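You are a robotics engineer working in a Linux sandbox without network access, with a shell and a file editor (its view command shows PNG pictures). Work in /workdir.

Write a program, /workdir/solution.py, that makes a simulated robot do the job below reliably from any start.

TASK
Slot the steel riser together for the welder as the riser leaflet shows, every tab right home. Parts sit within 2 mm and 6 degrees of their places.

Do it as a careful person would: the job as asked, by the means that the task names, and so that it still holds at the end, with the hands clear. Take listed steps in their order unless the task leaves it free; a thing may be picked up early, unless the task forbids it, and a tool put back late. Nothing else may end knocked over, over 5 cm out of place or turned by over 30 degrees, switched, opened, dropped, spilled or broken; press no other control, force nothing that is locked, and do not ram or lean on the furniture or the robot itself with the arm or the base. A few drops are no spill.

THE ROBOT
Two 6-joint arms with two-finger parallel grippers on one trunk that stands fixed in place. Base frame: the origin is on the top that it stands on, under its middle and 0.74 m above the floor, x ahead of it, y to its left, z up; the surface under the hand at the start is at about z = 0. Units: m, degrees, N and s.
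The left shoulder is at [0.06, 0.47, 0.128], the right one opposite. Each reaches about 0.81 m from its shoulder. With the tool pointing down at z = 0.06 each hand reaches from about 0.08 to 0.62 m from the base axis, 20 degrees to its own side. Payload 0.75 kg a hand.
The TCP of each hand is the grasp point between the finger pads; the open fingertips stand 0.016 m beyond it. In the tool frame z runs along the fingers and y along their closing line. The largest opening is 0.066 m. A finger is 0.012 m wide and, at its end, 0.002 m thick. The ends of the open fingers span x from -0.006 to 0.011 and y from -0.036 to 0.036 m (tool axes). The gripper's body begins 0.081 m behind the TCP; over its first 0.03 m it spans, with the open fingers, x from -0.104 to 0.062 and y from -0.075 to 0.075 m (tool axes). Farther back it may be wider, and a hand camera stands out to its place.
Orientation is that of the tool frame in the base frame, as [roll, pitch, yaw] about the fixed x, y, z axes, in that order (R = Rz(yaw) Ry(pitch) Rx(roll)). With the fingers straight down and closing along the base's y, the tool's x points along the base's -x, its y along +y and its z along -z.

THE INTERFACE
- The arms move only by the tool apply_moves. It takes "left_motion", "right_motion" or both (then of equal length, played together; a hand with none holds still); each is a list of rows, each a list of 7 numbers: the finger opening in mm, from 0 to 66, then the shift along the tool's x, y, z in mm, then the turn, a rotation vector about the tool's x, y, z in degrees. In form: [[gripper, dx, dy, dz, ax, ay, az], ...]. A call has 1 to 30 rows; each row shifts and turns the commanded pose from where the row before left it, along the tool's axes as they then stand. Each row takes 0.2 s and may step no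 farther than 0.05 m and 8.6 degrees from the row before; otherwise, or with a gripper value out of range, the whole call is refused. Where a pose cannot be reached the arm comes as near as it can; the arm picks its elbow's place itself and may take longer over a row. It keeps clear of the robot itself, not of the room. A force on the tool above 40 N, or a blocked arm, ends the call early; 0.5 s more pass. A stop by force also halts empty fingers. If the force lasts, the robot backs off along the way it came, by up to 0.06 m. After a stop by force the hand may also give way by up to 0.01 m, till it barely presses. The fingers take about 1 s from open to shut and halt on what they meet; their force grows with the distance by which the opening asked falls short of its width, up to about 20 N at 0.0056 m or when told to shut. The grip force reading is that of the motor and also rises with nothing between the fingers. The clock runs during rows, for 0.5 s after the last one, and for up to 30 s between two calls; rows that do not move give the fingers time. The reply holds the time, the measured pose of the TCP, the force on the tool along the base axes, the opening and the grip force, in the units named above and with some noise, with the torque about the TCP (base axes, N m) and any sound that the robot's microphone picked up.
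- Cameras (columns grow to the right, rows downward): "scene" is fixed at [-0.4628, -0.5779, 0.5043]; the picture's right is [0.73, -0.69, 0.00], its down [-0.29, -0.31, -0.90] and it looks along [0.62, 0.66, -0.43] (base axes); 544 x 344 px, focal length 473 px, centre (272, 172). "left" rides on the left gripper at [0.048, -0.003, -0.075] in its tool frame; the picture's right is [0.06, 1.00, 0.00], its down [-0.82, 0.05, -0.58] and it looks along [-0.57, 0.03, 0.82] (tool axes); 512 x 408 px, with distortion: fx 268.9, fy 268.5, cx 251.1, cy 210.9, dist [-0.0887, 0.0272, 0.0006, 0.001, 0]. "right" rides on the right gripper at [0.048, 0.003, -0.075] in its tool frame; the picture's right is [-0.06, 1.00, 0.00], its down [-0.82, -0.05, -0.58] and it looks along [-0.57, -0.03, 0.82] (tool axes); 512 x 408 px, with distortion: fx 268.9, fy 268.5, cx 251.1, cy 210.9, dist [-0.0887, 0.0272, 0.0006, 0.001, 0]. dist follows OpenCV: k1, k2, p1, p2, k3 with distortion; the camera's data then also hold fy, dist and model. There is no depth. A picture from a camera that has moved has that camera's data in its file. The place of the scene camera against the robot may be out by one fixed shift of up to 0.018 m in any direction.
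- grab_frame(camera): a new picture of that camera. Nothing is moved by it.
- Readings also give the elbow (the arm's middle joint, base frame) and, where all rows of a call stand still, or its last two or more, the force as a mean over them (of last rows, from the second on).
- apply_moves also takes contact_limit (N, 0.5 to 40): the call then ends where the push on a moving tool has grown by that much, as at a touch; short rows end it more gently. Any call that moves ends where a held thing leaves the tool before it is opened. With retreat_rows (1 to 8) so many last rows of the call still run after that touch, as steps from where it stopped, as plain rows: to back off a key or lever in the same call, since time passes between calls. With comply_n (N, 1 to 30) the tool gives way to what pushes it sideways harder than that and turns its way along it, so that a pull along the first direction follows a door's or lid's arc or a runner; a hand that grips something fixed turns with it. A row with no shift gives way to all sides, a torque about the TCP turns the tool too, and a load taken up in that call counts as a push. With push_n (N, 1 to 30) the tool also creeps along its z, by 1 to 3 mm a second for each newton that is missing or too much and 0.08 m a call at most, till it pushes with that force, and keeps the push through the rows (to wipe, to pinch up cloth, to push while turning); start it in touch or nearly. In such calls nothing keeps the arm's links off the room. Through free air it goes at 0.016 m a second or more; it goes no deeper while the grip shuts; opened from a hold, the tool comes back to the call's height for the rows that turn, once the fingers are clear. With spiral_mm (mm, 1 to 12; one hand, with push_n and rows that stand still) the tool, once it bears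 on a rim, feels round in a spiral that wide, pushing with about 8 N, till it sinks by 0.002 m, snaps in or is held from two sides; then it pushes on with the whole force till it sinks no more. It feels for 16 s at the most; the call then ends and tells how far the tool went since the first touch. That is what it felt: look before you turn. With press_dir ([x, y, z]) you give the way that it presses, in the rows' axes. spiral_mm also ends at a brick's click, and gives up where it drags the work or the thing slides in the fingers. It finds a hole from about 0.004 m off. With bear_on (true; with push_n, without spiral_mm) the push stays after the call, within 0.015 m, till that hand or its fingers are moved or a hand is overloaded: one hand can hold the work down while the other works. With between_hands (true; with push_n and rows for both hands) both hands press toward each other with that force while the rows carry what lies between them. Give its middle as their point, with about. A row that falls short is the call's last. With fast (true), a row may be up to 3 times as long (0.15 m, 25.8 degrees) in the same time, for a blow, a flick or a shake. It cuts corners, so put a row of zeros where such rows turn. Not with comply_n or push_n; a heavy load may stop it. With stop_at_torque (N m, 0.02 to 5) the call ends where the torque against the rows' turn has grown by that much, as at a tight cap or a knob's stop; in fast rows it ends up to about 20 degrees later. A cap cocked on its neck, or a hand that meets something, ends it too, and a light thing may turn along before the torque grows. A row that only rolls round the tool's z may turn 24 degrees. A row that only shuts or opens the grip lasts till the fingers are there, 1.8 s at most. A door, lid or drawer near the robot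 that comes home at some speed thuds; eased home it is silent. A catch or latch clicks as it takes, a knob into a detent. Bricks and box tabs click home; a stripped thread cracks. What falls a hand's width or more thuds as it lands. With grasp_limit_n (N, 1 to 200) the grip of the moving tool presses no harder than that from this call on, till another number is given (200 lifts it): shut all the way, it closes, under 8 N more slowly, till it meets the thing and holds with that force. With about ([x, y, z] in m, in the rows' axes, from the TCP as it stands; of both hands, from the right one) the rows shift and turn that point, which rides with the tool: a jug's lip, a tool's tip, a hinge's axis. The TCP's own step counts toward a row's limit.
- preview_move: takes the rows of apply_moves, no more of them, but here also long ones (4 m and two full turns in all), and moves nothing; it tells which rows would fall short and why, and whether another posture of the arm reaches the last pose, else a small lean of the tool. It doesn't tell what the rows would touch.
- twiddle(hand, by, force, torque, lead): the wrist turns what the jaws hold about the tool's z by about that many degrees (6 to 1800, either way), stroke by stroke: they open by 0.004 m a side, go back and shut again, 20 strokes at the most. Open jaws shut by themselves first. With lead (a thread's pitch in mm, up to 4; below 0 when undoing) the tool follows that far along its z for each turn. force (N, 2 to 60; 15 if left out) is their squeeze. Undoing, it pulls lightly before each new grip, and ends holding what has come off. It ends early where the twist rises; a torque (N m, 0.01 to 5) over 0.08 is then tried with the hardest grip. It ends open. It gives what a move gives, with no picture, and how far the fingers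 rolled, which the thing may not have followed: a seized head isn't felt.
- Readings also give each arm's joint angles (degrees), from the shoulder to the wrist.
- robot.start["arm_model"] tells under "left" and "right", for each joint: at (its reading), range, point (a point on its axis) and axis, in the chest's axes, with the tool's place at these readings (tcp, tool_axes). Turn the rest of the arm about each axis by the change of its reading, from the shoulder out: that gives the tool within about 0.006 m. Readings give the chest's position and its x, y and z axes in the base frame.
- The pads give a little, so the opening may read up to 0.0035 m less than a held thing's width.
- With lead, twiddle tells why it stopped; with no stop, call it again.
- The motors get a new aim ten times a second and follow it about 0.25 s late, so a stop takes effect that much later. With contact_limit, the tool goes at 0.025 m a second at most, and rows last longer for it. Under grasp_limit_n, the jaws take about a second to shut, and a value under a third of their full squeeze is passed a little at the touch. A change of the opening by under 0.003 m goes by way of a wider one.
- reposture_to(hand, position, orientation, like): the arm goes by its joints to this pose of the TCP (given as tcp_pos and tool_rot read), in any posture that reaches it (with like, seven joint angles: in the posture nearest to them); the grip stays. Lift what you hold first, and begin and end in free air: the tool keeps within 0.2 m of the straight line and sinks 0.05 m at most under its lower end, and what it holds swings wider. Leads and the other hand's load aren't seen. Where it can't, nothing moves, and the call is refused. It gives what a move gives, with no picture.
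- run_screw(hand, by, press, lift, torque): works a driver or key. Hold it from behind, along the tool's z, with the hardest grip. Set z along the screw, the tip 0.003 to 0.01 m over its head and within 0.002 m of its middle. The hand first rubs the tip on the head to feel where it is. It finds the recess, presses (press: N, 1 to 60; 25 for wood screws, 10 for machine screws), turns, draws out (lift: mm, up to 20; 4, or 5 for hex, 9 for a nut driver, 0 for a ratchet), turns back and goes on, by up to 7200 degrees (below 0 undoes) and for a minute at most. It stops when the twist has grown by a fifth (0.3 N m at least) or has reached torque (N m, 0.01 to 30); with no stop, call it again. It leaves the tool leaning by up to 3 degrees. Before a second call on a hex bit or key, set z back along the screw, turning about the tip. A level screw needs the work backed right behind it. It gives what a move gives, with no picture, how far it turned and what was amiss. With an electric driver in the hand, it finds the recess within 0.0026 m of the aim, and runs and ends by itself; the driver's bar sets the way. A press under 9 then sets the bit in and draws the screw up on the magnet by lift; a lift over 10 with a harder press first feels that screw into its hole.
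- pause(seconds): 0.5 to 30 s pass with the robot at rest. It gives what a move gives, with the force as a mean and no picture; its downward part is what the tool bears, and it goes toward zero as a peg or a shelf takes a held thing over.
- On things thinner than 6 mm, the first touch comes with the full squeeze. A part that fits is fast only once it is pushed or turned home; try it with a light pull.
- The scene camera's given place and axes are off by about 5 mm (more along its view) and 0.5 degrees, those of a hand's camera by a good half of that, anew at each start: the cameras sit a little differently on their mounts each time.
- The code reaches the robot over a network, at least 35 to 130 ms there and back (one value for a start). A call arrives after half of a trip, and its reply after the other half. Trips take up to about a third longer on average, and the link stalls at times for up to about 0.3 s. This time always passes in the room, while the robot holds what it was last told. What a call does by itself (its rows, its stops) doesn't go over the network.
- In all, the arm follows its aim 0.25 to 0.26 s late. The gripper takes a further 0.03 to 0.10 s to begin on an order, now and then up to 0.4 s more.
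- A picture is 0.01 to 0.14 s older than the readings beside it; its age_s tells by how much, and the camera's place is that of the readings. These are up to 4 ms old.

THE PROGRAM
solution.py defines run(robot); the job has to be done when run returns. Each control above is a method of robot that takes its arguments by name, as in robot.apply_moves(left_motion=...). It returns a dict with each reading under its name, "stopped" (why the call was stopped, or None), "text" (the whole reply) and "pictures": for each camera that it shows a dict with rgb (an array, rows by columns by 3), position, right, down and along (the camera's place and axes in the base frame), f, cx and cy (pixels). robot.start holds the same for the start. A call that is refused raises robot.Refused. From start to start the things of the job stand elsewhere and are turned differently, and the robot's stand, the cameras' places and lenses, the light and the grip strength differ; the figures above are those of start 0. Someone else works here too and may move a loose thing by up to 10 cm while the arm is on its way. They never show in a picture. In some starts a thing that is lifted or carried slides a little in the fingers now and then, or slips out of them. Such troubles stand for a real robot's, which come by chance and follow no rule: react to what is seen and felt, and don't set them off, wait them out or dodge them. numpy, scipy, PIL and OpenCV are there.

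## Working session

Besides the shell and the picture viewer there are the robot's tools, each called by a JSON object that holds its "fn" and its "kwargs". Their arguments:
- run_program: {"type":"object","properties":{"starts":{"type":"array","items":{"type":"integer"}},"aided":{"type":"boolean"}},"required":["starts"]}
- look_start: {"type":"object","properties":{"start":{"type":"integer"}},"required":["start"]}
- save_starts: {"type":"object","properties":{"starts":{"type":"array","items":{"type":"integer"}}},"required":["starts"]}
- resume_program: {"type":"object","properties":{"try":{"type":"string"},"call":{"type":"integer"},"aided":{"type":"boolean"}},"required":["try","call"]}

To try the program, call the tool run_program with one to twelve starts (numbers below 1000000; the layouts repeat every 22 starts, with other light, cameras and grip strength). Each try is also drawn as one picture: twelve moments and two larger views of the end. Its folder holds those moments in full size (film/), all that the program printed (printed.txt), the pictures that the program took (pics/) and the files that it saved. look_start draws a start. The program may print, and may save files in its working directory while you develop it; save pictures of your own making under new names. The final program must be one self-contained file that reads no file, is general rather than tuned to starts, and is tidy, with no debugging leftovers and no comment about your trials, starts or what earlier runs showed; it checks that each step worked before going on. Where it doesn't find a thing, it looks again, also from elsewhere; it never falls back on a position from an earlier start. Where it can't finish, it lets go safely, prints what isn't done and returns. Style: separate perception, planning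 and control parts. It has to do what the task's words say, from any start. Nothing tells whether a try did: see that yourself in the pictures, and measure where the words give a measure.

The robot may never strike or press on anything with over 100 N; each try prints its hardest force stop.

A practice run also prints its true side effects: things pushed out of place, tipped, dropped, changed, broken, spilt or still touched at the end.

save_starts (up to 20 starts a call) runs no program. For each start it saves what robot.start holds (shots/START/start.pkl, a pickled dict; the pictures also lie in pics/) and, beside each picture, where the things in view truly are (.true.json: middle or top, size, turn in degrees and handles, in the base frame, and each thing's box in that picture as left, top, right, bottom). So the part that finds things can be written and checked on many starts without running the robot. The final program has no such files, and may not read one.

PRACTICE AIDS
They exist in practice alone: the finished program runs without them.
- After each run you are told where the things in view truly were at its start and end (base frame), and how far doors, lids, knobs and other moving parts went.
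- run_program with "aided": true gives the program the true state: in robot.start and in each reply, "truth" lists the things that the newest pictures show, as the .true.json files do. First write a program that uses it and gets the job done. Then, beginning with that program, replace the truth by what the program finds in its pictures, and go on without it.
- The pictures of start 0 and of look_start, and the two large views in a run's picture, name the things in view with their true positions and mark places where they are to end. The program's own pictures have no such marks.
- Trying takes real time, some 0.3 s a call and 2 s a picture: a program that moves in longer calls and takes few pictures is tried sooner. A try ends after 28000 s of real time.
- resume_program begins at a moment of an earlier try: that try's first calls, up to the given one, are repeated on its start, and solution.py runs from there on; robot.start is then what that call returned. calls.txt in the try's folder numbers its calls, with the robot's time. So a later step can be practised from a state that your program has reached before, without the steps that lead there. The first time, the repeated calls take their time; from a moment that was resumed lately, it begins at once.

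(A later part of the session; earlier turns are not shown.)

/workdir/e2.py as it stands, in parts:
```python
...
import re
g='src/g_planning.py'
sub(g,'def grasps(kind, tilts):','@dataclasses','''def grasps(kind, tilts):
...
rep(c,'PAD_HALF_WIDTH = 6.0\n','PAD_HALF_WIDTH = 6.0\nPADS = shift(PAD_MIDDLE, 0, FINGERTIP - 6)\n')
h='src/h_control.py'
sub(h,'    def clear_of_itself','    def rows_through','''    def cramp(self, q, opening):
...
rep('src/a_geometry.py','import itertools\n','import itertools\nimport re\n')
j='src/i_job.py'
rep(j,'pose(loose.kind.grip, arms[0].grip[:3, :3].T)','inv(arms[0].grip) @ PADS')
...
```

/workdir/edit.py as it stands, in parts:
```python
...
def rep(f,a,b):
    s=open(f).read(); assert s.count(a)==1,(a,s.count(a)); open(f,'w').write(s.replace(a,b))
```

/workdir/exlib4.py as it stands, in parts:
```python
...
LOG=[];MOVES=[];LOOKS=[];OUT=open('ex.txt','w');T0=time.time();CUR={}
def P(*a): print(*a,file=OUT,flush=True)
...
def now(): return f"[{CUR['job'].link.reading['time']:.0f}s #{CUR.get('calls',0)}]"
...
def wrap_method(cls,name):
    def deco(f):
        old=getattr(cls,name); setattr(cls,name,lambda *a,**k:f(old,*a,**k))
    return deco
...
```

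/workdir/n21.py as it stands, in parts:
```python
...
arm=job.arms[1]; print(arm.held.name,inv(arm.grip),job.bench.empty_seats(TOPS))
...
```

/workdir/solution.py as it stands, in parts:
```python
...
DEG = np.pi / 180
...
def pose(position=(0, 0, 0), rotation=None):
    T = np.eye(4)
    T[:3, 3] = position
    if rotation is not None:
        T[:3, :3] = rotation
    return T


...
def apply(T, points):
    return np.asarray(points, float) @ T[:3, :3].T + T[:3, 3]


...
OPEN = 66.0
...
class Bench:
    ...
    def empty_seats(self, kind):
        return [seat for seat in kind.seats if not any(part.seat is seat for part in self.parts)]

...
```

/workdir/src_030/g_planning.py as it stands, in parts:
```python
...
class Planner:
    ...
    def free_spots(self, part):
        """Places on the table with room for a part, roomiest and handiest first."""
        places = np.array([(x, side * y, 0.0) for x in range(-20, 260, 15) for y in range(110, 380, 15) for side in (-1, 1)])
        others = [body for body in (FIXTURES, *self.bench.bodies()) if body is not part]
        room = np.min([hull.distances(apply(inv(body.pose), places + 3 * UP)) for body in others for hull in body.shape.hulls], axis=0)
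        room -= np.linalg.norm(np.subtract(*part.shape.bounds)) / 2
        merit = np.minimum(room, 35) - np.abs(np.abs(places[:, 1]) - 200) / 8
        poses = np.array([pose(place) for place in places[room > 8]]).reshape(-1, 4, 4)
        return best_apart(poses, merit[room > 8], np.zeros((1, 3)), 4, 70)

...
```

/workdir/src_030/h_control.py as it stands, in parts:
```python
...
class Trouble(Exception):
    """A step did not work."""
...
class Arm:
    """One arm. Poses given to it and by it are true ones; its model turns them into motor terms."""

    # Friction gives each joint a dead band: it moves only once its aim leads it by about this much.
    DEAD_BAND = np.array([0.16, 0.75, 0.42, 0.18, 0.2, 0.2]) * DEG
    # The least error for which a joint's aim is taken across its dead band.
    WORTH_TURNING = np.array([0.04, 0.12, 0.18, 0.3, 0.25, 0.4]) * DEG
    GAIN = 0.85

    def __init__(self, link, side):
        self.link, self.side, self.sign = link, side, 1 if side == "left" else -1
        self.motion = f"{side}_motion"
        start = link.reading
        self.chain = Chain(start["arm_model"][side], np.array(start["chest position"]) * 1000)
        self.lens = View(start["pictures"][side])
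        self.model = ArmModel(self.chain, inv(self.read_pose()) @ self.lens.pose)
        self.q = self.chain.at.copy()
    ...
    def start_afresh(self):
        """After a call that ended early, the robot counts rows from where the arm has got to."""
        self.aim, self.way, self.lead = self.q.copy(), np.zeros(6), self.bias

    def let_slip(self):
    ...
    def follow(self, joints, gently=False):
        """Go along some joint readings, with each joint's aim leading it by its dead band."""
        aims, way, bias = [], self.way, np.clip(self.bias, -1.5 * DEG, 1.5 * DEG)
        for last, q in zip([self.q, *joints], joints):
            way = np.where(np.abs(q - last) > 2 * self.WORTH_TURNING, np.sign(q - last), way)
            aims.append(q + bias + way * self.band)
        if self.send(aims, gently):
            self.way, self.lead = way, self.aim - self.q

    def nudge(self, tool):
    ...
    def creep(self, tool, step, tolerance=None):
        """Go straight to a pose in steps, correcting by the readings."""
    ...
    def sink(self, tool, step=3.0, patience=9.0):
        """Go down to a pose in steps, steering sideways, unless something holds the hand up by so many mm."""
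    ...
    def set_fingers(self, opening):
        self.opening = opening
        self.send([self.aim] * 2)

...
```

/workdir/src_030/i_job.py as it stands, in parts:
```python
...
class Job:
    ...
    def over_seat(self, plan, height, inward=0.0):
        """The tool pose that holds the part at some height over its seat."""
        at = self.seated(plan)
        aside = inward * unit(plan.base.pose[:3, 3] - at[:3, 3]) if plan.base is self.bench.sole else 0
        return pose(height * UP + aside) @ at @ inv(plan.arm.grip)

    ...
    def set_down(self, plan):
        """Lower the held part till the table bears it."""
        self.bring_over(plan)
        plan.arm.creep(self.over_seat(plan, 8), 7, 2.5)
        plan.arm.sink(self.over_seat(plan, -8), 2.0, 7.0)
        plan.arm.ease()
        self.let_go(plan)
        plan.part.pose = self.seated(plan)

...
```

View /workdir/v/a.png

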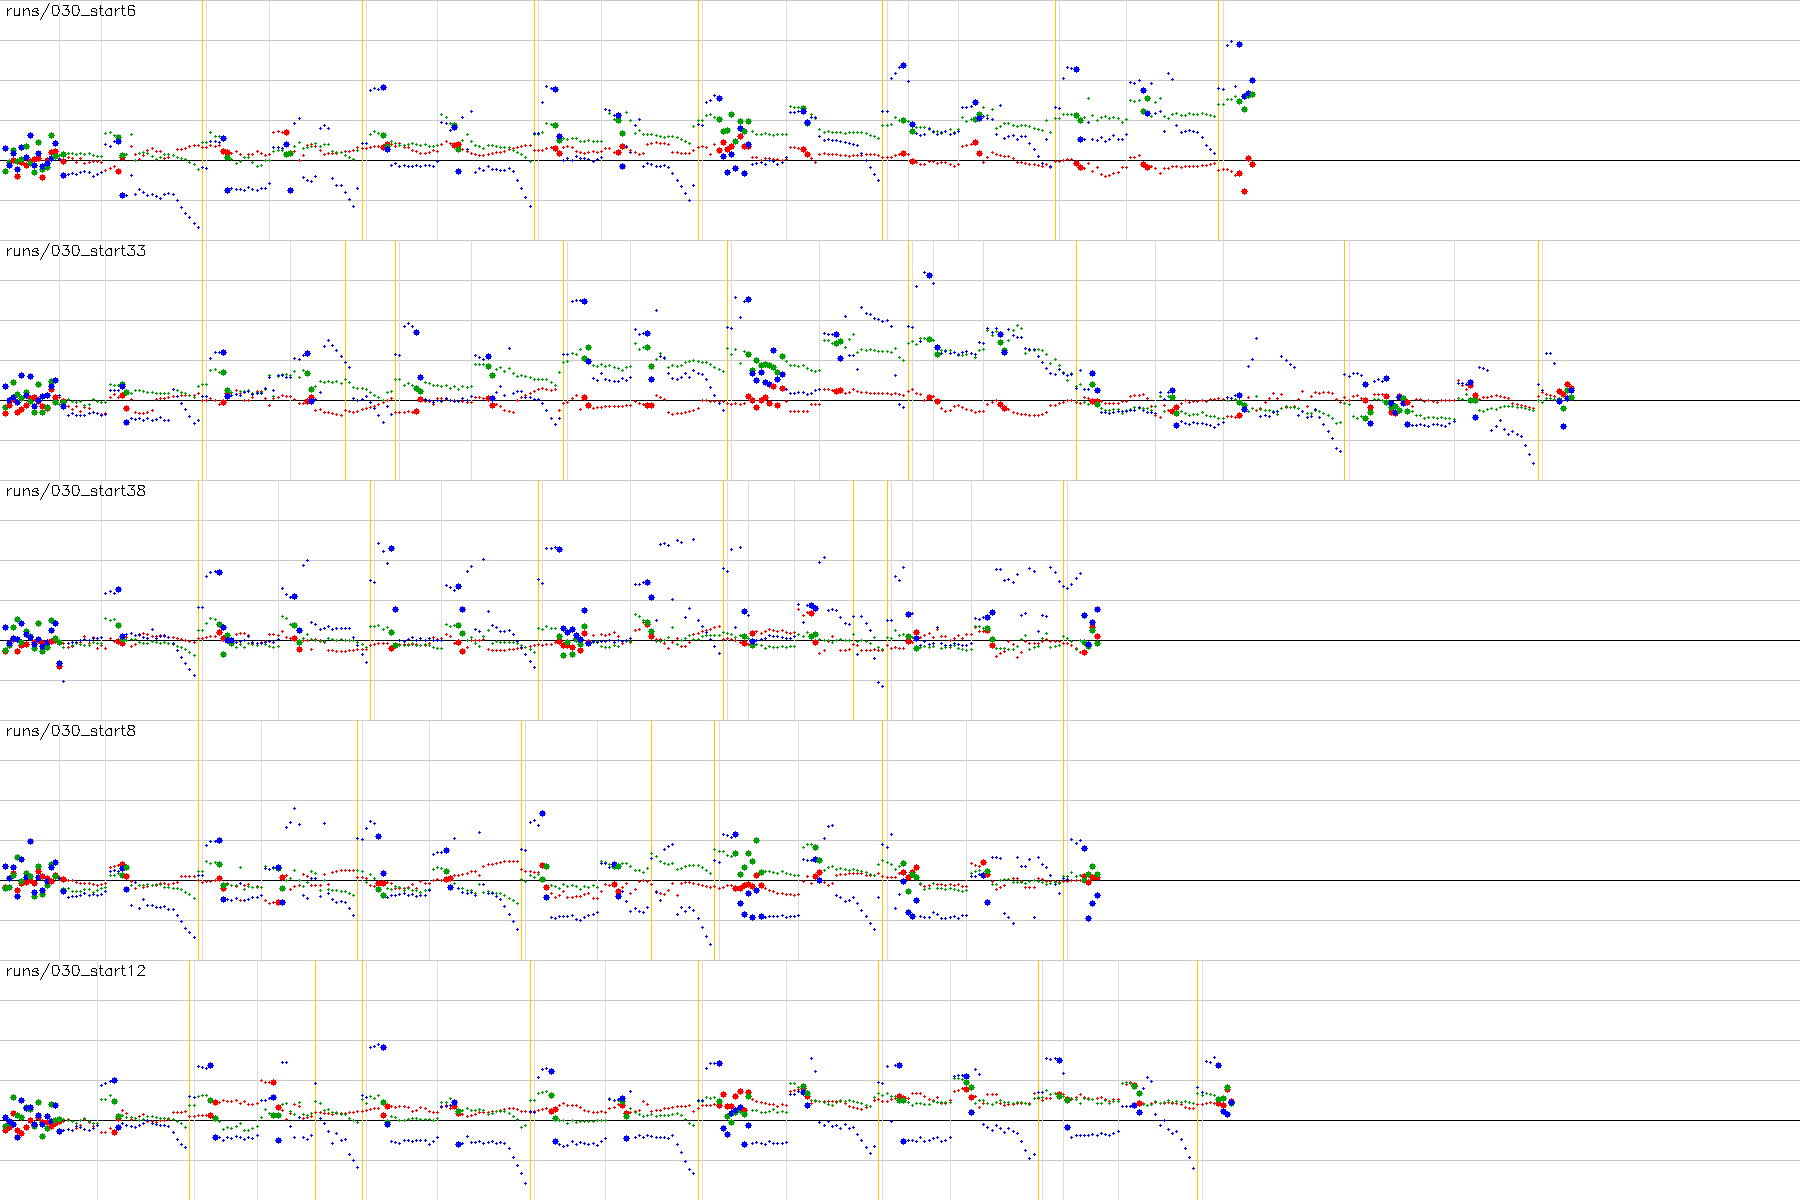

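```bash
cd /workdir && python - <<'EOF'
from edit import *
f='src/h_control.py'
rep(f,'''    GAIN = 0.85
''','''    # The usual middle of the dead band, which the arm's weight shifts.
    SAG = np.array([0, -0.5, -0.2, 0, 0, 0]) * DEG
    GAIN = 0.85
''')
rep(f,"self.q.copy(), np.zeros(6), self.bias\n","self.q.copy(), np.zeros(6), self.SAG\n        self.unstrained = None\n")
rep(f,'''        """Go along some joint readings, with each joint's aim leading it by its dead band."""
        aims, way, bias = [], self.way, np.clip(self.bias, -1.5 * DEG, 1.5 * DEG)
''','''        """Go along some joint readings, with each joint's aim leading it by its dead band.

        The robot's sum of the rows may wander from ours, so half of any unusual bias is put down to that.
        """
        wander = (self.bias - self.SAG) / 2
        self.aim, self.lead = self.aim - wander, self.lead - wander
        aims, way, bias = [], self.way, self.bias
''')
f='src/i_job.py'
rep(f,'''        plan.arm.creep(self.over_seat(plan, 8), 7, 2.5)
        plan.arm.sink(self.over_seat(plan, -8), 2.0, 7.0)
''','''        plan.arm.creep(self.over_seat(plan, 12), 7, 2.5)
        plan.arm.sink(self.over_seat(plan, 3))
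        plan.arm.sink(self.over_seat(plan, -4), 2.0, 3.5)
''')
f='src/g_planning.py'
rep(f,"merit = np.minimum(room, 35) - np.abs(np.abs(places[:, 1]) - 200) / 8","merit = np.minimum(room, 35) + np.minimum(places[:, 0], 20) / 2 - np.abs(np.abs(places[:, 1]) - 200) / 8")
EOF
cat > t3.py <<'EOF'

DROPS={}
def rng():
    if 'rng' not in CUR: CUR['rng']=np.random.default_rng(int(abs(CUR['job'].link.robot.start['pictures']['left']['f'])*1e4)+SEED)
    return CUR['rng']
SEED=0; CHANCE={'short bush':0.3,'gusset':0.3,'cheek plate':0.3,'cross web':0.3,'top plate':0.5,'tall boss':0.5,'brass pilot':0.5}
@wrap_method(Arm,'follow')
def _(old,self,joints,gently=False):
    if self.held is not None and not gently:
        key=(self.held.name,len(CUR['job'].bench.empty_seats(self.held.kind)))
        if key not in DROPS:
            DROPS[key]=rng().random()<CHANCE[key[0]]
            if DROPS[key]:
                cut=int(rng().integers(0,4)) if rng().random()<0.6 else int(rng().integers(0,max(len(joints)-2,1)))
                if cut: old(self,joints[:cut])
                P('DROP',now(),self.held.name,cut,len(joints),self.held.pose[:3,3])
                self.opening=min(self.grasp.width+8,OPEN); old(self,joints[cut:cut+2]); self.set_fingers(0.0)
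                raise Trouble('not dropped')
    return old(self,joints,gently)
@wrap_method(Job,'tour')
def _(old,self,looks):
    v=old(self,looks)
    T={}
    for w in v:
        for t in LOG[w.index]['truth'] or []: T[(t['name'],tuple(t['centre']))]=t
    known=[apply(b.pose,np.mean(b.shape.bounds,0)) for b in self.bench.parts]
    P('TRUTH',[(t['name'],(np.array(t['centre'])*1000).round().tolist(),t.get('tilt'),t['yaw']) for t in T.values() if t['name'].split()[-1] in('bush','gusset','plate','web','boss','pilot') and 'sole' not in t['name'] and min(np.linalg.norm(np.array(t['centre'])*1000-k) for k in known)>8])
    return v
EOF
cat src/*.py exlib4.py t3.py > solution.py
```

```text
(no output)
```

{"fn": "run_program", "kwargs": {"starts": [0,1,2,3,4,5,9,13,14,15,17,18], "aided": true}}

```text
start 0: the program ran to its end; ended at 1121 s after 861 calls; force stops 0; side effects: none; picture: runs/031_start0/film.png
truly, at the start (base frame, m): cheek plate middle [0.107, 0.336, 0.045], turned 20.0 degrees; cross web middle [0.138, 0.25, 0.04], turned 20.0 degrees; tabbed gusset middle [0.132, -0.113, 0.034], turned 0.0 degrees; short bush middle [-0.005, -0.214, 0.011], turned 165.0 degrees; cheek plate middle [0.122, 0.293, 0.045], turned 20.0 degrees; cross web middle [0.154, 0.206, 0.04], turned 20.0 degrees; tabbed gusset middle [0.132, -0.159, 0.034], turned 0.0 degrees; short bush middle [-0.013, -0.124, 0.011], turned 166.0 degrees; slotted top plate middle [0.196, -0.159, 0.021], turned -90.0 degrees; tall boss middle [0.316, -0.312, 0.014], turned 169.0 degrees; brass pilot middle [0.264, -0.102, 0.02], turned 85.0 degrees; riser leaflet middle [0.402, -0.012, 0.133], turned -94.0 degrees; bush rack middle [0.13, -0.175, 0.009],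 turned -90.0 degrees; slotted sole plate middle [0.13, 0.05, 0.006], turned -90.0 degrees; plate rack middle [0.13, 0.271, 0.008], turned -70.0 degrees; red guide post middle [0.436, -0.438, 0.043], turned -90.0 degrees
truly, at the end (base frame, m): cheek plate middle [0.147, 0.05, 0.041], turned 90.0 degrees; cross web middle [0.13, 0.02, 0.036], turned 0.0 degrees; tabbed gusset middle [0.094, 0.05, 0.03], turned -180.0 degrees; short bush middle [0.13, -0.024, 0.013], turned 136.0 degrees; cheek plate middle [0.113, 0.05, 0.041], turned 90.0 degrees; cross web middle [0.13, 0.08, 0.036], turned 0.0 degrees; tabbed gusset middle [0.166, 0.05, 0.03], turned 0.0 degrees; short bush middle [0.13, 0.124, 0.013], turned 159.0 degrees; slotted top plate middle [0.13, 0.05, 0.076], turned -90.0 degrees; tall boss middle [0.275, -0.096, 0.015], turned -21.0 degrees; brass pilot middle [0.288, -0.122, 0.009], turned -14.0 degrees; plate rack middle [0.129, 0.275, 0.008], turned -71.0 degrees; bush rack middle [0.13, -0.175, 0.009], turned -90.0 degrees; slotted sole plate middle [0.13, 0.05, 0.006], turned -90.0 degrees; riser leaflet middle [0.402, -0.012, 0.133], turned -94.0 degrees; post rack middle [0.355, -0.492, 0.01], turned -90.0 degrees
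Giving up: no tall boss is to be found.
Not fitted: tall boss, brass pilot.

start 1: the program ran to its end; ended at 1275 s after 1040 calls; force stops 0; side effects: none; picture: runs/031_start1/film.png
truly, at the start (base frame, m): cheek plate middle [0.141, 0.346, 0.045], turned -23.0 degrees; cross web middle [0.105, 0.262, 0.04], turned -23.0 degrees; tabbed gusset middle [0.125, -0.109, 0.034], turned -3.0 degrees; short bush middle [0.352, -0.298, 0.011], turned -31.0 degrees; cheek plate middle [0.123, 0.304, 0.045], turned -23.0 degrees; cross web middle [0.086, 0.22, 0.04], turned -23.0 degrees; tabbed gusset middle [0.122, -0.155, 0.034], turned -3.0 degrees; slotted top plate middle [0.186, -0.158, 0.021], turned -93.0 degrees; tall boss middle [-0.023, -0.172, 0.014], turned 29.0 degrees; brass pilot middle [0.253, 0.117, 0.02], turned -179.0 degrees; red guide post middle [0.436, -0.438, 0.043], turned -90.0 degrees; red guide post middle [0.436, -0.546, 0.043], turned -90.0 degrees; blue heel post middle [0.382, -0.492, 0.027], turned -90.0 degrees; blue heel post middle [0.328, -0.438, 0.027], turned -90.0 degrees; black rest button middle [0.328, -0.492, 0.023], turned -90.0 degrees; blue heel post middle [0.382, -0.546, 0.027], turned -90.0 degrees
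truly, at the end (base frame, m): cheek plate middle [0.113, 0.05, 0.041], turned 90.0 degrees; cross web middle [0.13, 0.08, 0.036], turned 0.0 degrees; tabbed gusset middle [0.094, 0.05, 0.03], turned 180.0 degrees; short bush middle [0.13, -0.024, 0.013], turned 25.0 degrees; cheek plate middle [0.147, 0.05, 0.041], turned -90.0 degrees; cross web middle [0.13, 0.02, 0.036], turned 0.0 degrees; tabbed gusset middle [0.166, 0.05, 0.03], turned 0.0 degrees; short bush middle [0.13, 0.124, 0.013], turned 26.0 degrees; slotted top plate middle [0.13, 0.05, 0.076], turned -90.0 degrees; tall boss middle [0.13, 0.05, 0.086], turned -80.0 degrees; brass pilot middle [0.13, 0.05, 0.109], turned 173.0 degrees; plate rack middle [0.114, 0.283, 0.008], turned -113.0 degrees; bush rack middle [0.12, -0.171, 0.009], turned -93.0 degrees; black rest button middle [0.274, -0.438, 0.023], turned -90.0 degrees; riser leaflet middle [0.38, 0.093, 0.133], turned -90.0 degrees; slotted sole plate middle [0.13, 0.05, 0.006], turned -90.0 degrees
All parts of the riser are home.

start 2: the program ran to its end; ended at 1062 s after 934 calls; force stops 0; side effects: none; picture: runs/031_start2/film.png
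truly, at the start (base frame, m): cheek plate middle [0.161, 0.358, 0.045], turned 14.0 degrees; cross web middle [0.184, 0.268, 0.04], turned 14.0 degrees; tabbed gusset middle [0.132, -0.113, 0.034], turned 0.0 degrees; short bush middle [0.024, 0.133, 0.011], turned -25.0 degrees; cheek plate middle [0.173, 0.313, 0.045], turned 14.0 degrees; cross web middle [0.195, 0.224, 0.04], turned 14.0 degrees; tabbed gusset middle [0.132, -0.159, 0.034], turned 0.0 degrees; short bush middle [0.014, -0.345, 0.011], turned 115.0 degrees; slotted top plate middle [0.196, -0.159, 0.021], turned -90.0 degrees; tall boss middle [0.138, -0.339, 0.014], turned -160.0 degrees; brass pilot middle [0.343, -0.337, 0.02], turned 166.0 degrees; riser leaflet middle [0.378, 0.092, 0.133], turned -90.0 degrees; slotted sole plate middle [0.13, 0.05, 0.006], turned -90.0 degrees; bush rack middle [0.13, -0.175, 0.009], turned -90.0 degrees; plate rack middle [0.178, 0.291, 0.008], turned -76.0 degrees; blue heel post middle [0.328, -0.438, 0.027], turned -90.0 degrees
truly, at the end (base frame, m): cheek plate middle [0.113, 0.05, 0.041], turned -90.0 degrees; cross web middle [0.13, 0.02, 0.036], turned 0.0 degrees; tabbed gusset middle [0.094, 0.05, 0.03], turned -180.0 degrees; short bush middle [0.13, 0.123, 0.013], turned 94.0 degrees; cheek plate middle [0.147, 0.05, 0.041], turned -90.0 degrees; cross web middle [0.13, 0.08, 0.036], turned 0.0 degrees; tabbed gusset middle [0.166, 0.049, 0.03], turned 0.0 degrees; short bush middle [0.13, -0.024, 0.013], turned 6.0 degrees; slotted top plate middle [0.13, 0.05, 0.076], turned -90.0 degrees; tall boss middle [0.13, 0.05, 0.086], turned -132.0 degrees; brass pilot middle [0.13, 0.05, 0.109], turned -124.0 degrees; plate rack middle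 [0.177, 0.294, 0.008], turned -76.0 degrees; bush rack middle [0.13, -0.176, 0.009], turned -90.0 degrees; black rest button middle [0.274, -0.438, 0.023], turned -90.0 degrees; riser leaflet middle [0.378, 0.092, 0.133], turned -90.0 degrees; slotted sole plate middle [0.13, 0.05, 0.006], turned -90.0 degrees
All parts of the riser are home.

start 3: the program ran to its end; ended at 631 s after 459 calls; force stops 0; side effects: none; picture: runs/031_start3/film.png
truly, at the start (base frame, m): cheek plate middle [0.189, 0.338, 0.045], turned -6.0 degrees; cross web middle [0.179, 0.247, 0.04], turned -6.0 degrees; tabbed gusset middle [0.113, -0.12, 0.034], turned 4.0 degrees; short bush middle [0.23, 0.076, 0.011], turned 144.0 degrees; cheek plate middle [0.184, 0.292, 0.045], turned -6.0 degrees; cross web middle [0.174, 0.201, 0.04], turned -6.0 degrees; tabbed gusset middle [0.116, -0.166, 0.034], turned 4.0 degrees; short bush middle [0.169, -0.252, 0.016], turned 14.0 degrees; slotted top plate middle [0.18, -0.162, 0.021], turned -86.0 degrees; tall boss middle [0.243, -0.027, 0.014], turned 3.0 degrees; brass pilot middle [0.258, -0.071, 0.02], turned 147.0 degrees; riser leaflet middle [0.395, 0.061, 0.133], turned -87.0 degrees; plate rack middle [0.181, 0.27, 0.008], turned -96.0 degrees; slotted sole plate middle [0.13, 0.05, 0.006], turned -90.0 degrees; bush rack middle [0.115, -0.182, 0.009], turned -86.0 degrees; blue heel post middle [0.328, -0.438, 0.027], turned -90.0 degrees
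truly, at the end (base frame, m): cheek plate middle [0.147, 0.05, 0.041], turned -90.0 degrees; cross web middle [0.179, 0.243, 0.04], turned -6.0 degrees; tabbed gusset middle [0.094, 0.05, 0.03], turned -180.0 degrees; short bush middle [0.13, 0.124, 0.013], turned 123.0 degrees; cheek plate middle [0.181, 0.267, 0.044], turned -6.0 degrees; cross web middle [0.174, 0.201, 0.04], turned -6.0 degrees; tabbed gusset middle [0.166, 0.05, 0.03], turned 0.0 degrees; short bush middle [0.13, -0.024, 0.013], turned 34.0 degrees; slotted top plate middle [0.18, -0.162, 0.021], turned -86.0 degrees; tall boss middle [0.243, -0.027, 0.014], turned 3.0 degrees; brass pilot middle [0.258, -0.071, 0.02], turned 147.0 degrees; plate rack middle [0.181, 0.269, 0.008], turned -96.0 degrees; bush rack middle [0.115, -0.183, 0.009], turned -86.0 degrees; black rest button middle [0.274, -0.438, 0.023], turned -90.0 degrees; slotted sole plate middle [0.13, 0.05, 0.006], turned -90.0 degrees; blue heel post middle [0.328, -0.438, 0.027], turned -90.0 degrees
Giving up: no cheek plate is to be found.
Not fitted: cheek plate, cross web, cross web, top plate, tall boss, brass pilot.

start 4: the program ran to its end; ended at 933 s after 839 calls; force stops 0; side effects: none; picture: runs/031_start4/film.png
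truly, at the start (base frame, m): cheek plate middle [0.139, 0.34, 0.045], turned 12.0 degrees; cross web middle [0.159, 0.25, 0.04], turned 12.0 degrees; tabbed gusset middle [0.102, -0.111, 0.034], turned 1.0 degrees; short bush middle [0.018, 0.219, 0.011], turned -52.0 degrees; cheek plate middle [0.149, 0.295, 0.045], turned 12.0 degrees; cross web middle [0.168, 0.205, 0.04], turned 12.0 degrees; tabbed gusset middle [0.103, -0.157, 0.034], turned 1.0 degrees; short bush middle [-0.001, -0.294, 0.011], turned 72.0 degrees; slotted top plate middle [0.167, -0.157, 0.021], turned -89.0 degrees; tall boss middle [0.241, -0.186, 0.014], turned -67.0 degrees; brass pilot middle [0.236, 0.028, 0.02], turned 152.0 degrees; riser leaflet middle [0.386, 0.018, 0.133], turned -92.0 degrees; plate rack middle [0.154, 0.272, 0.008], turned -78.0 degrees; slotted sole plate middle [0.13, 0.05, 0.006], turned -90.0 degrees; bush rack middle [0.101, -0.173, 0.009], turned -89.0 degrees; blue heel post middle [0.328, -0.438, 0.027], turned -90.0 degrees
truly, at the end (base frame, m): cheek plate middle [0.113, 0.05, 0.041], turned -90.0 degrees; cross web middle [0.13, 0.02, 0.036], turned 0.0 degrees; tabbed gusset middle [0.094, 0.05, 0.03], turned -180.0 degrees; short bush middle [0.13, 0.124, 0.013], turned -40.0 degrees; cheek plate middle [0.147, 0.05, 0.041], turned -90.0 degrees; cross web middle [0.13, 0.08, 0.036], turned 0.0 degrees; tabbed gusset middle [0.166, 0.05, 0.03], turned 0.0 degrees; short bush middle [0.13, -0.024, 0.013], turned 40.0 degrees; slotted top plate middle [0.13, 0.05, 0.076], turned -90.0 degrees; tall boss middle [0.13, 0.05, 0.086], turned -51.0 degrees; brass pilot middle [0.13, 0.051, 0.109], turned 145.0 degrees; plate rack middle [0.153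, 0.274, 0.008], turned -78.0 degrees; bush rack middle [0.101, -0.174, 0.009], turned -89.0 degrees; slotted sole plate middle [0.13, 0.05, 0.006], turned -90.0 degrees; riser leaflet middle [0.386, 0.018, 0.133], turned -92.0 degrees; post rack middle [0.355, -0.492, 0.01], turned -90.0 degrees
All parts of the riser are home.

start 5: the program ran to its end; ended at 886 s after 810 calls; force stops 0; side effects: none; picture: runs/031_start5/film.png
truly, at the start (base frame, m): cheek plate middle [0.165, 0.355, 0.045], turned 11.0 degrees; cross web middle [0.182, 0.264, 0.04], turned 11.0 degrees; tabbed gusset middle [0.132, -0.113, 0.034], turned 0.0 degrees; short bush middle [-0.002, -0.174, 0.011], turned -91.0 degrees; cheek plate middle [0.173, 0.31, 0.045], turned 11.0 degrees; cross web middle [0.191, 0.219, 0.04], turned 11.0 degrees; tabbed gusset middle [0.132, -0.159, 0.034], turned 0.0 degrees; short bush middle [0.193, -0.375, 0.011], turned -3.0 degrees; slotted top plate middle [0.196, -0.159, 0.021], turned -90.0 degrees; tall boss middle [0.175, -0.321, 0.014], turned -50.0 degrees; brass pilot middle [0.192, -0.253, 0.025], turned -156.0 degrees; riser leaflet middle [0.394, 0.075, 0.133], turned -94.0 degrees; slotted sole plate middle [0.13, 0.05, 0.006], turned -90.0 degrees; red guide post middle [0.436, -0.438, 0.043], turned -90.0 degrees; plate rack middle [0.178, 0.287, 0.008], turned -79.0 degrees; bush rack middle [0.13, -0.175, 0.009], turned -90.0 degrees
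truly, at the end (base frame, m): cheek plate middle [0.113, 0.05, 0.041], turned -90.0 degrees; cross web middle [0.13, 0.08, 0.036], turned 0.0 degrees; tabbed gusset middle [0.094, 0.05, 0.03], turned -180.0 degrees; short bush middle [0.13, 0.124, 0.013], turned -108.0 degrees; cheek plate middle [0.147, 0.05, 0.041], turned -90.0 degrees; cross web middle [0.13, 0.02, 0.036], turned 0.0 degrees; tabbed gusset middle [0.166, 0.05, 0.03], turned 0.0 degrees; short bush middle [0.13, -0.024, 0.013], turned 51.0 degrees; slotted top plate middle [0.13, 0.05, 0.076], turned -90.0 degrees; tall boss middle [0.13, 0.051, 0.086], turned -24.0 degrees; brass pilot middle [0.13, 0.051, 0.109], turned -135.0 degrees; plate rack middle [0.177, 0.29, 0.008], turned -80.0 degrees; bush rack middle [0.13, -0.176, 0.009], turned -90.0 degrees; slotted sole plate middle [0.13, 0.05, 0.006], turned -90.0 degrees; riser leaflet middle [0.394, 0.075, 0.133], turned -94.0 degrees; post rack middle [0.355, -0.492, 0.01], turned -90.0 degrees
All parts of the riser are home.

start 9: the program ran to its end; ended at 919 s after 819 calls; force stops 0; side effects: none; picture: runs/031_start9/film.png
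truly, at the start (base frame, m): cheek plate middle [0.112, 0.33, 0.045], turned 13.0 degrees; cross web middle [0.133, 0.241, 0.04], turned 13.0 degrees; tabbed gusset middle [0.132, -0.113, 0.034], turned 0.0 degrees; short bush middle [0.299, -0.263, 0.011], turned 171.0 degrees; cheek plate middle [0.122, 0.285, 0.045], turned 13.0 degrees; cross web middle [0.143, 0.196, 0.04], turned 13.0 degrees; tabbed gusset middle [0.132, -0.159, 0.034], turned 0.0 degrees; short bush middle [0.133, -0.192, 0.016], turned 149.0 degrees; slotted top plate middle [0.196, -0.159, 0.021], turned -90.0 degrees; tall boss middle [0.068, -0.065, 0.014], turned 79.0 degrees; brass pilot middle [0.066, -0.319, 0.02], turned -125.0 degrees; riser leaflet middle [0.41, 0.05, 0.133], turned -102.0 degrees; slotted sole plate middle [0.13, 0.05, 0.006], turned -90.0 degrees; bush rack middle [0.13, -0.175, 0.009], turned -90.0 degrees; blue heel post middle [0.328, -0.438, 0.027], turned -90.0 degrees; plate rack middle [0.128, 0.263, 0.008], turned -77.0 degrees
truly, at the end (base frame, m): cheek plate middle [0.147, 0.05, 0.041], turned -90.0 degrees; cross web middle [0.13, 0.02, 0.036], turned 0.0 degrees; tabbed gusset middle [0.094, 0.05, 0.03], turned -180.0 degrees; short bush middle [0.13, -0.024, 0.013], turned -154.0 degrees; cheek plate middle [0.113, 0.05, 0.041], turned -90.0 degrees; cross web middle [0.13, 0.08, 0.036], turned 0.0 degrees; tabbed gusset middle [0.166, 0.05, 0.03], turned 0.0 degrees; short bush middle [0.13, 0.124, 0.013], turned 151.0 degrees; slotted top plate middle [0.13, 0.051, 0.076], turned -90.0 degrees; tall boss middle [0.13, 0.05, 0.086], turned 79.0 degrees; brass pilot middle [0.13, 0.051, 0.109], turned -127.0 degrees; plate rack middle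 [0.127, 0.266, 0.008], turned -77.0 degrees; bush rack middle [0.13, -0.176, 0.009], turned -90.0 degrees; slotted sole plate middle [0.13, 0.05, 0.006], turned -90.0 degrees; riser leaflet middle [0.41, 0.05, 0.133], turned -102.0 degrees
All parts of the riser are home.

start 13: the program ran to its end; ended at 899 s after 903 calls; force stops 0; side effects: none; picture: runs/031_start13/film.png
truly, at the start (base frame, m): cheek plate middle [0.082, 0.326, 0.045], turned 8.0 degrees; cross web middle [0.094, 0.235, 0.04], turned 8.0 degrees; tabbed gusset middle [0.132, -0.113, 0.034], turned 0.0 degrees; short bush middle [0.178, -0.389, 0.011], turned -165.0 degrees; cheek plate middle [0.088, 0.281, 0.045], turned 8.0 degrees; cross web middle [0.101, 0.19, 0.04], turned 8.0 degrees; tabbed gusset middle [0.132, -0.159, 0.034], turned 0.0 degrees; short bush middle [0.233, -0.325, 0.011], turned -31.0 degrees; slotted top plate middle [0.196, -0.159, 0.021], turned -90.0 degrees; tall boss middle [0.057, -0.313, 0.014], turned 55.0 degrees; brass pilot middle [0.245, 0.007, 0.02], turned 1.0 degrees; riser leaflet middle [0.416, -0.023, 0.133], turned -81.0 degrees; slotted sole plate middle [0.13, 0.05, 0.006], turned -90.0 degrees; plate rack middle [0.091, 0.258, 0.008], turned -82.0 degrees; bush rack middle [0.13, -0.175, 0.009], turned -90.0 degrees
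truly, at the end (base frame, m): cheek plate middle [0.147, 0.05, 0.041], turned 90.0 degrees; cross web middle [0.13, 0.08, 0.036], turned 0.0 degrees; tabbed gusset middle [0.094, 0.05, 0.03], turned 180.0 degrees; short bush middle [0.13, 0.124, 0.013], turned 102.0 degrees; cheek plate middle [0.113, 0.05, 0.041], turned 90.0 degrees; cross web middle [0.13, 0.02, 0.036], turned 0.0 degrees; tabbed gusset middle [0.166, 0.05, 0.03], turned 0.0 degrees; short bush middle [0.13, -0.024, 0.013], turned 10.0 degrees; slotted top plate middle [0.13, 0.051, 0.076], turned -90.0 degrees; tall boss middle [0.031, -0.312, 0.015], turned 97.0 degrees; brass pilot middle [0.245, 0.007, 0.02], turned 1.0 degrees; plate rack middle [0.091, 0.264, 0.008], turned -82.0 degrees; bush rack middle [0.13, -0.175, 0.009], turned -90.0 degrees; black rest button middle [0.274, -0.438, 0.023], turned -90.0 degrees; blue heel post middle [0.328, -0.438, 0.027], turned -90.0 degrees; slotted sole plate middle [0.13, 0.05, 0.006], turned -90.0 degrees
Giving up: no tall boss can be brought to its seat.
Not fitted: tall boss, brass pilot.

start 14: the program ran to its end; ended at 1129 s after 981 calls; force stops 0; side effects: none; picture: runs/031_start14/film.png
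truly, at the start (base frame, m): cheek plate middle [0.2, 0.323, 0.045], turned -3.0 degrees; cross web middle [0.195, 0.231, 0.04], turned -3.0 degrees; tabbed gusset middle [0.132, -0.113, 0.034], turned 0.0 degrees; short bush middle [0.256, -0.035, 0.011], turned 149.0 degrees; cheek plate middle [0.197, 0.277, 0.045], turned -3.0 degrees; cross web middle [0.193, 0.185, 0.04], turned -3.0 degrees; tabbed gusset middle [0.132, -0.159, 0.034], turned 0.0 degrees; short bush middle [-0.02, -0.223, 0.011], turned -161.0 degrees; slotted top plate middle [0.196, -0.159, 0.021], turned -90.0 degrees; tall boss middle [0.186, -0.397, 0.014], turned 119.0 degrees; brass pilot middle [0.058, -0.312, 0.02], turned 176.0 degrees; riser leaflet middle [0.404, 0.016, 0.133], turned -86.0 degrees; bush rack middle [0.13, -0.175, 0.009], turned -90.0 degrees; slotted sole plate middle [0.13, 0.05, 0.006], turned -90.0 degrees; plate rack middle [0.196, 0.254, 0.008], turned -93.0 degrees; blue heel post middle [0.328, -0.438, 0.027], turned -90.0 degrees
truly, at the end (base frame, m): cheek plate middle [0.113, 0.05, 0.041], turned -90.0 degrees; cross web middle [0.13, 0.08, 0.036], turned 0.0 degrees; tabbed gusset middle [0.094, 0.05, 0.03], turned 180.0 degrees; short bush middle [0.13, 0.124, 0.013], turned 145.0 degrees; cheek plate middle [0.147, 0.05, 0.041], turned -90.0 degrees; cross web middle [0.13, 0.02, 0.036], turned 0.0 degrees; tabbed gusset middle [0.166, 0.05, 0.03], turned 0.0 degrees; short bush middle [0.13, -0.024, 0.013], turned 169.0 degrees; slotted top plate middle [0.13, 0.049, 0.076], turned -90.0 degrees; tall boss middle [0.131, 0.05, 0.086], turned 172.0 degrees; brass pilot middle [0.13, 0.05, 0.109], turned 172.0 degrees; plate rack middle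 [0.196, 0.258, 0.008], turned -93.0 degrees; bush rack middle [0.13, -0.175, 0.009], turned -90.0 degrees; slotted sole plate middle [0.13, 0.05, 0.006], turned -90.0 degrees; blue heel post middle [0.328, -0.438, 0.027], turned -90.0 degrees; riser leaflet middle [0.404, 0.016, 0.133], turned -86.0 degrees
All parts of the riser are home.

start 15: the program ran to its end; ended at 922 s after 807 calls; force stops 0; side effects: none; picture: runs/031_start15/film.png
truly, at the start (base frame, m): cheek plate middle [0.194, 0.323, 0.045], turned -8.0 degrees; cross web middle [0.182, 0.232, 0.04], turned -8.0 degrees; tabbed gusset middle [0.132, -0.113, 0.034], turned 0.0 degrees; short bush middle [-0.019, 0.223, 0.011], turned -177.0 degrees; cheek plate middle [0.188, 0.278, 0.045], turned -8.0 degrees; cross web middle [0.176, 0.187, 0.04], turned -8.0 degrees; tabbed gusset middle [0.132, -0.159, 0.034], turned 0.0 degrees; short bush middle [-0.006, -0.124, 0.011], turned -63.0 degrees; slotted top plate middle [0.196, -0.159, 0.021], turned -90.0 degrees; tall boss middle [0.175, -0.335, 0.014], turned 156.0 degrees; brass pilot middle [0.223, -0.013, 0.02], turned -13.0 degrees; riser leaflet middle [0.402, 0.044, 0.133], turned -94.0 degrees; bush rack middle [0.13, -0.175, 0.009], turned -90.0 degrees; plate rack middle [0.185, 0.255, 0.008], turned -98.0 degrees; slotted sole plate middle [0.13, 0.05, 0.006], turned -90.0 degrees; blue heel post middle [0.328, -0.438, 0.027], turned -90.0 degrees
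truly, at the end (base frame, m): cheek plate middle [0.147, 0.05, 0.041], turned -90.0 degrees; cross web middle [0.13, 0.08, 0.036], turned 0.0 degrees; tabbed gusset middle [0.094, 0.05, 0.03], turned 180.0 degrees; short bush middle [0.13, 0.124, 0.013], turned -154.0 degrees; cheek plate middle [0.113, 0.05, 0.041], turned -90.0 degrees; cross web middle [0.13, 0.02, 0.036], turned 0.0 degrees; tabbed gusset middle [0.166, 0.05, 0.03], turned 0.0 degrees; short bush middle [0.13, -0.024, 0.013], turned -106.0 degrees; slotted top plate middle [0.13, 0.05, 0.076], turned -90.0 degrees; tall boss middle [0.13, 0.05, 0.086], turned -178.0 degrees; brass pilot middle [0.13, 0.049, 0.109], turned -59.0 degrees; plate rack middle [0.185, 0.257, 0.008], turned -98.0 degrees; bush rack middle [0.13, -0.175, 0.009], turned -90.0 degrees; slotted sole plate middle [0.13, 0.05, 0.006], turned -90.0 degrees; blue heel post middle [0.328, -0.438, 0.027], turned -90.0 degrees; riser leaflet middle [0.402, 0.044, 0.133], turned -94.0 degrees
All parts of the riser are home.

start 17: the program ran to its end; ended at 1081 s after 913 calls; force stops 0; side effects: none; picture: runs/031_start17/film.png
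truly, at the start (base frame, m): cheek plate middle [0.158, 0.348, 0.045], turned -4.0 degrees; cross web middle [0.152, 0.256, 0.04], turned -4.0 degrees; tabbed gusset middle [0.128, -0.086, 0.034], turned 0.0 degrees; short bush middle [0.207, -0.329, 0.011], turned -15.0 degrees; cheek plate middle [0.155, 0.302, 0.045], turned -4.0 degrees; cross web middle [0.149, 0.21, 0.04], turned -4.0 degrees; tabbed gusset middle [0.128, -0.132, 0.034], turned 0.0 degrees; short bush middle [0.179, -0.23, 0.016], turned 38.0 degrees; slotted top plate middle [0.192, -0.132, 0.021], turned -90.0 degrees; tall boss middle [0.004, -0.304, 0.014], turned 11.0 degrees; brass pilot middle [0.359, -0.246, 0.02], turned 61.0 degrees; riser leaflet middle [0.36, 0.101, 0.133], turned -91.0 degrees; bush rack middle [0.126, -0.148, 0.009], turned -90.0 degrees; plate rack middle [0.153, 0.279, 0.008], turned -94.0 degrees; slotted sole plate middle [0.13, 0.05, 0.006], turned -90.0 degrees; blue heel post middle [0.328, -0.438, 0.027], turned -90.0 degrees
truly, at the end (base frame, m): cheek plate middle [0.113, 0.05, 0.041], turned -90.0 degrees; cross web middle [0.13, 0.08, 0.036], turned 0.0 degrees; tabbed gusset middle [0.094, 0.05, 0.03], turned -180.0 degrees; short bush middle [0.13, -0.024, 0.013], turned 23.0 degrees; cheek plate middle [0.147, 0.05, 0.041], turned -90.0 degrees; cross web middle [0.13, 0.02, 0.036], turned 0.0 degrees; tabbed gusset middle [0.166, 0.05, 0.03], turned 0.0 degrees; short bush middle [0.13, 0.124, 0.013], turned 78.0 degrees; slotted top plate middle [0.13, 0.051, 0.076], turned -90.0 degrees; tall boss middle [0.131, 0.051, 0.086], turned -17.0 degrees; brass pilot middle [0.131, 0.051, 0.109], turned 109.0 degrees; plate rack middle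 [0.153, 0.281, 0.008], turned -94.0 degrees; bush rack middle [0.126, -0.148, 0.009], turned -90.0 degrees; riser leaflet middle [0.36, 0.101, 0.133], turned -91.0 degrees; slotted sole plate middle [0.13, 0.05, 0.006], turned -90.0 degrees
All parts of the riser are home.

start 18: the program ran to its end; ended at 307 s after 260 calls; force stops 0; side effects: none; picture: runs/031_start18/film.png
truly, at the start (base frame, m): cheek plate middle [0.155, 0.346, 0.045], turned -15.0 degrees; cross web middle [0.132, 0.257, 0.04], turned -15.0 degrees; tabbed gusset middle [0.132, -0.113, 0.034], turned 0.0 degrees; short bush middle [0.246, 0.069, 0.011], turned -89.0 degrees; cheek plate middle [0.143, 0.302, 0.045], turned -15.0 degrees; cross web middle [0.12, 0.213, 0.04], turned -15.0 degrees; tabbed gusset middle [0.132, -0.159, 0.034], turned 0.0 degrees; short bush middle [0.06, -0.341, 0.011], turned -126.0 degrees; slotted top plate middle [0.196, -0.159, 0.021], turned -90.0 degrees; tall boss middle [0.176, -0.351, 0.014], turned -56.0 degrees; brass pilot middle [0.254, -0.14, 0.02], turned -153.0 degrees; riser leaflet middle [0.405, -0.031, 0.133], turned -97.0 degrees; plate rack middle [0.137, 0.279, 0.008], turned -105.0 degrees; slotted sole plate middle [0.13, 0.05, 0.006], turned -90.0 degrees; bush rack middle [0.13, -0.175, 0.009], turned -90.0 degrees; black rest button middle [0.274, -0.438, 0.023], turned -90.0 degrees
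truly, at the end (base frame, m): cheek plate middle [0.155, 0.346, 0.045], turned -15.0 degrees; cross web middle [0.132, 0.257, 0.04], turned -15.0 degrees; tabbed gusset middle [0.123, -0.136, 0.013], turned -91.0 degrees; short bush middle [0.13, 0.124, 0.013], turned -94.0 degrees; cheek plate middle [0.143, 0.302, 0.045], turned -15.0 degrees; cross web middle [0.12, 0.213, 0.04], turned -15.0 degrees; tabbed gusset middle [0.166, 0.05, 0.03], turned 0.0 degrees; short bush middle [0.13, -0.024, 0.013], turned 156.0 degrees; slotted top plate middle [0.196, -0.159, 0.021], turned -90.0 degrees; tall boss middle [0.176, -0.351, 0.014], turned -56.0 degrees; brass pilot middle [0.254, -0.14, 0.02], turned -153.0 degrees; plate rack middle [0.137, 0.279, 0.008], turned -105.0 degrees; bush rack middle [0.13, -0.175, 0.009], turned -90.0 degrees; slotted sole plate middle [0.13, 0.05, 0.006], turned -90.0 degrees; riser leaflet middle [0.405, -0.031, 0.133], turned -97.0 degrees
Giving up: no gusset can be brought to its seat.
Not fitted: gusset, cheek plate, cheek plate, cross web, cross web, top plate, tall boss, brass pilot.
```

```bash
cd /workdir && ls && wc -l src/*.py && ls runs | tail -20
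```

```text
cal.pkl
dry.py
e1.py
e2.py
edit.py
ev.py
ex3.py
ex4.py
ex5.py
ex6.py
ex7.py
ex8.py
ex9.py
ex_lib.py
exlib2.py
exlib3.py
exlib4.py
kin.py
m1.py
m10.py
m11.py
m12.py
m13.py
m14.py
m15.py
m16.py
m17.py
m18.py
m19.py
m2.py
m20.py
m21.py
m22.py
m23.py
m24.py
m3.py
m4.py
m5.py
m6.py
m7.py
m8.py
m9.py
mem.py
mem2.py
mont.py
n1.py
n10.py
n11.py
n12.py
n13.py
n14.py
n15.py
n16.py
n17.py
n18.py
n19.py
n2.py
n20.py
n21.py
n22.py
n23.py
n24.py
n25.py
n3.py
n4.py
n5.py
n6.py
n7.py
n8.py
n9.py
pics
plot.py
runs
shots
show2.py
showlog.py
showlook.py
solution.py
src
src_013
src_021
src_026
src_030
start0
t1.py
t2.py
t3.py
tools.py
tools2.py
v
   111 src/a_geometry.py
   223 src/b_solids.py
   146 src/c_parts.py
   304 src/d_fitting.py
   135 src/e_kinematics.py
   403 src/f_bench.py
   318 src/g_planning.py
   287 src/h_control.py
   344 src/i_job.py
  2271 total
030_start29
030_start33
030_start38
030_start42
030_start43
030_start6
030_start7
030_start8
031_start0
031_start1
031_start13
031_start14
031_start15
031_start17
031_start18
031_start2
031_start3
031_start4
031_start5
031_start9
```

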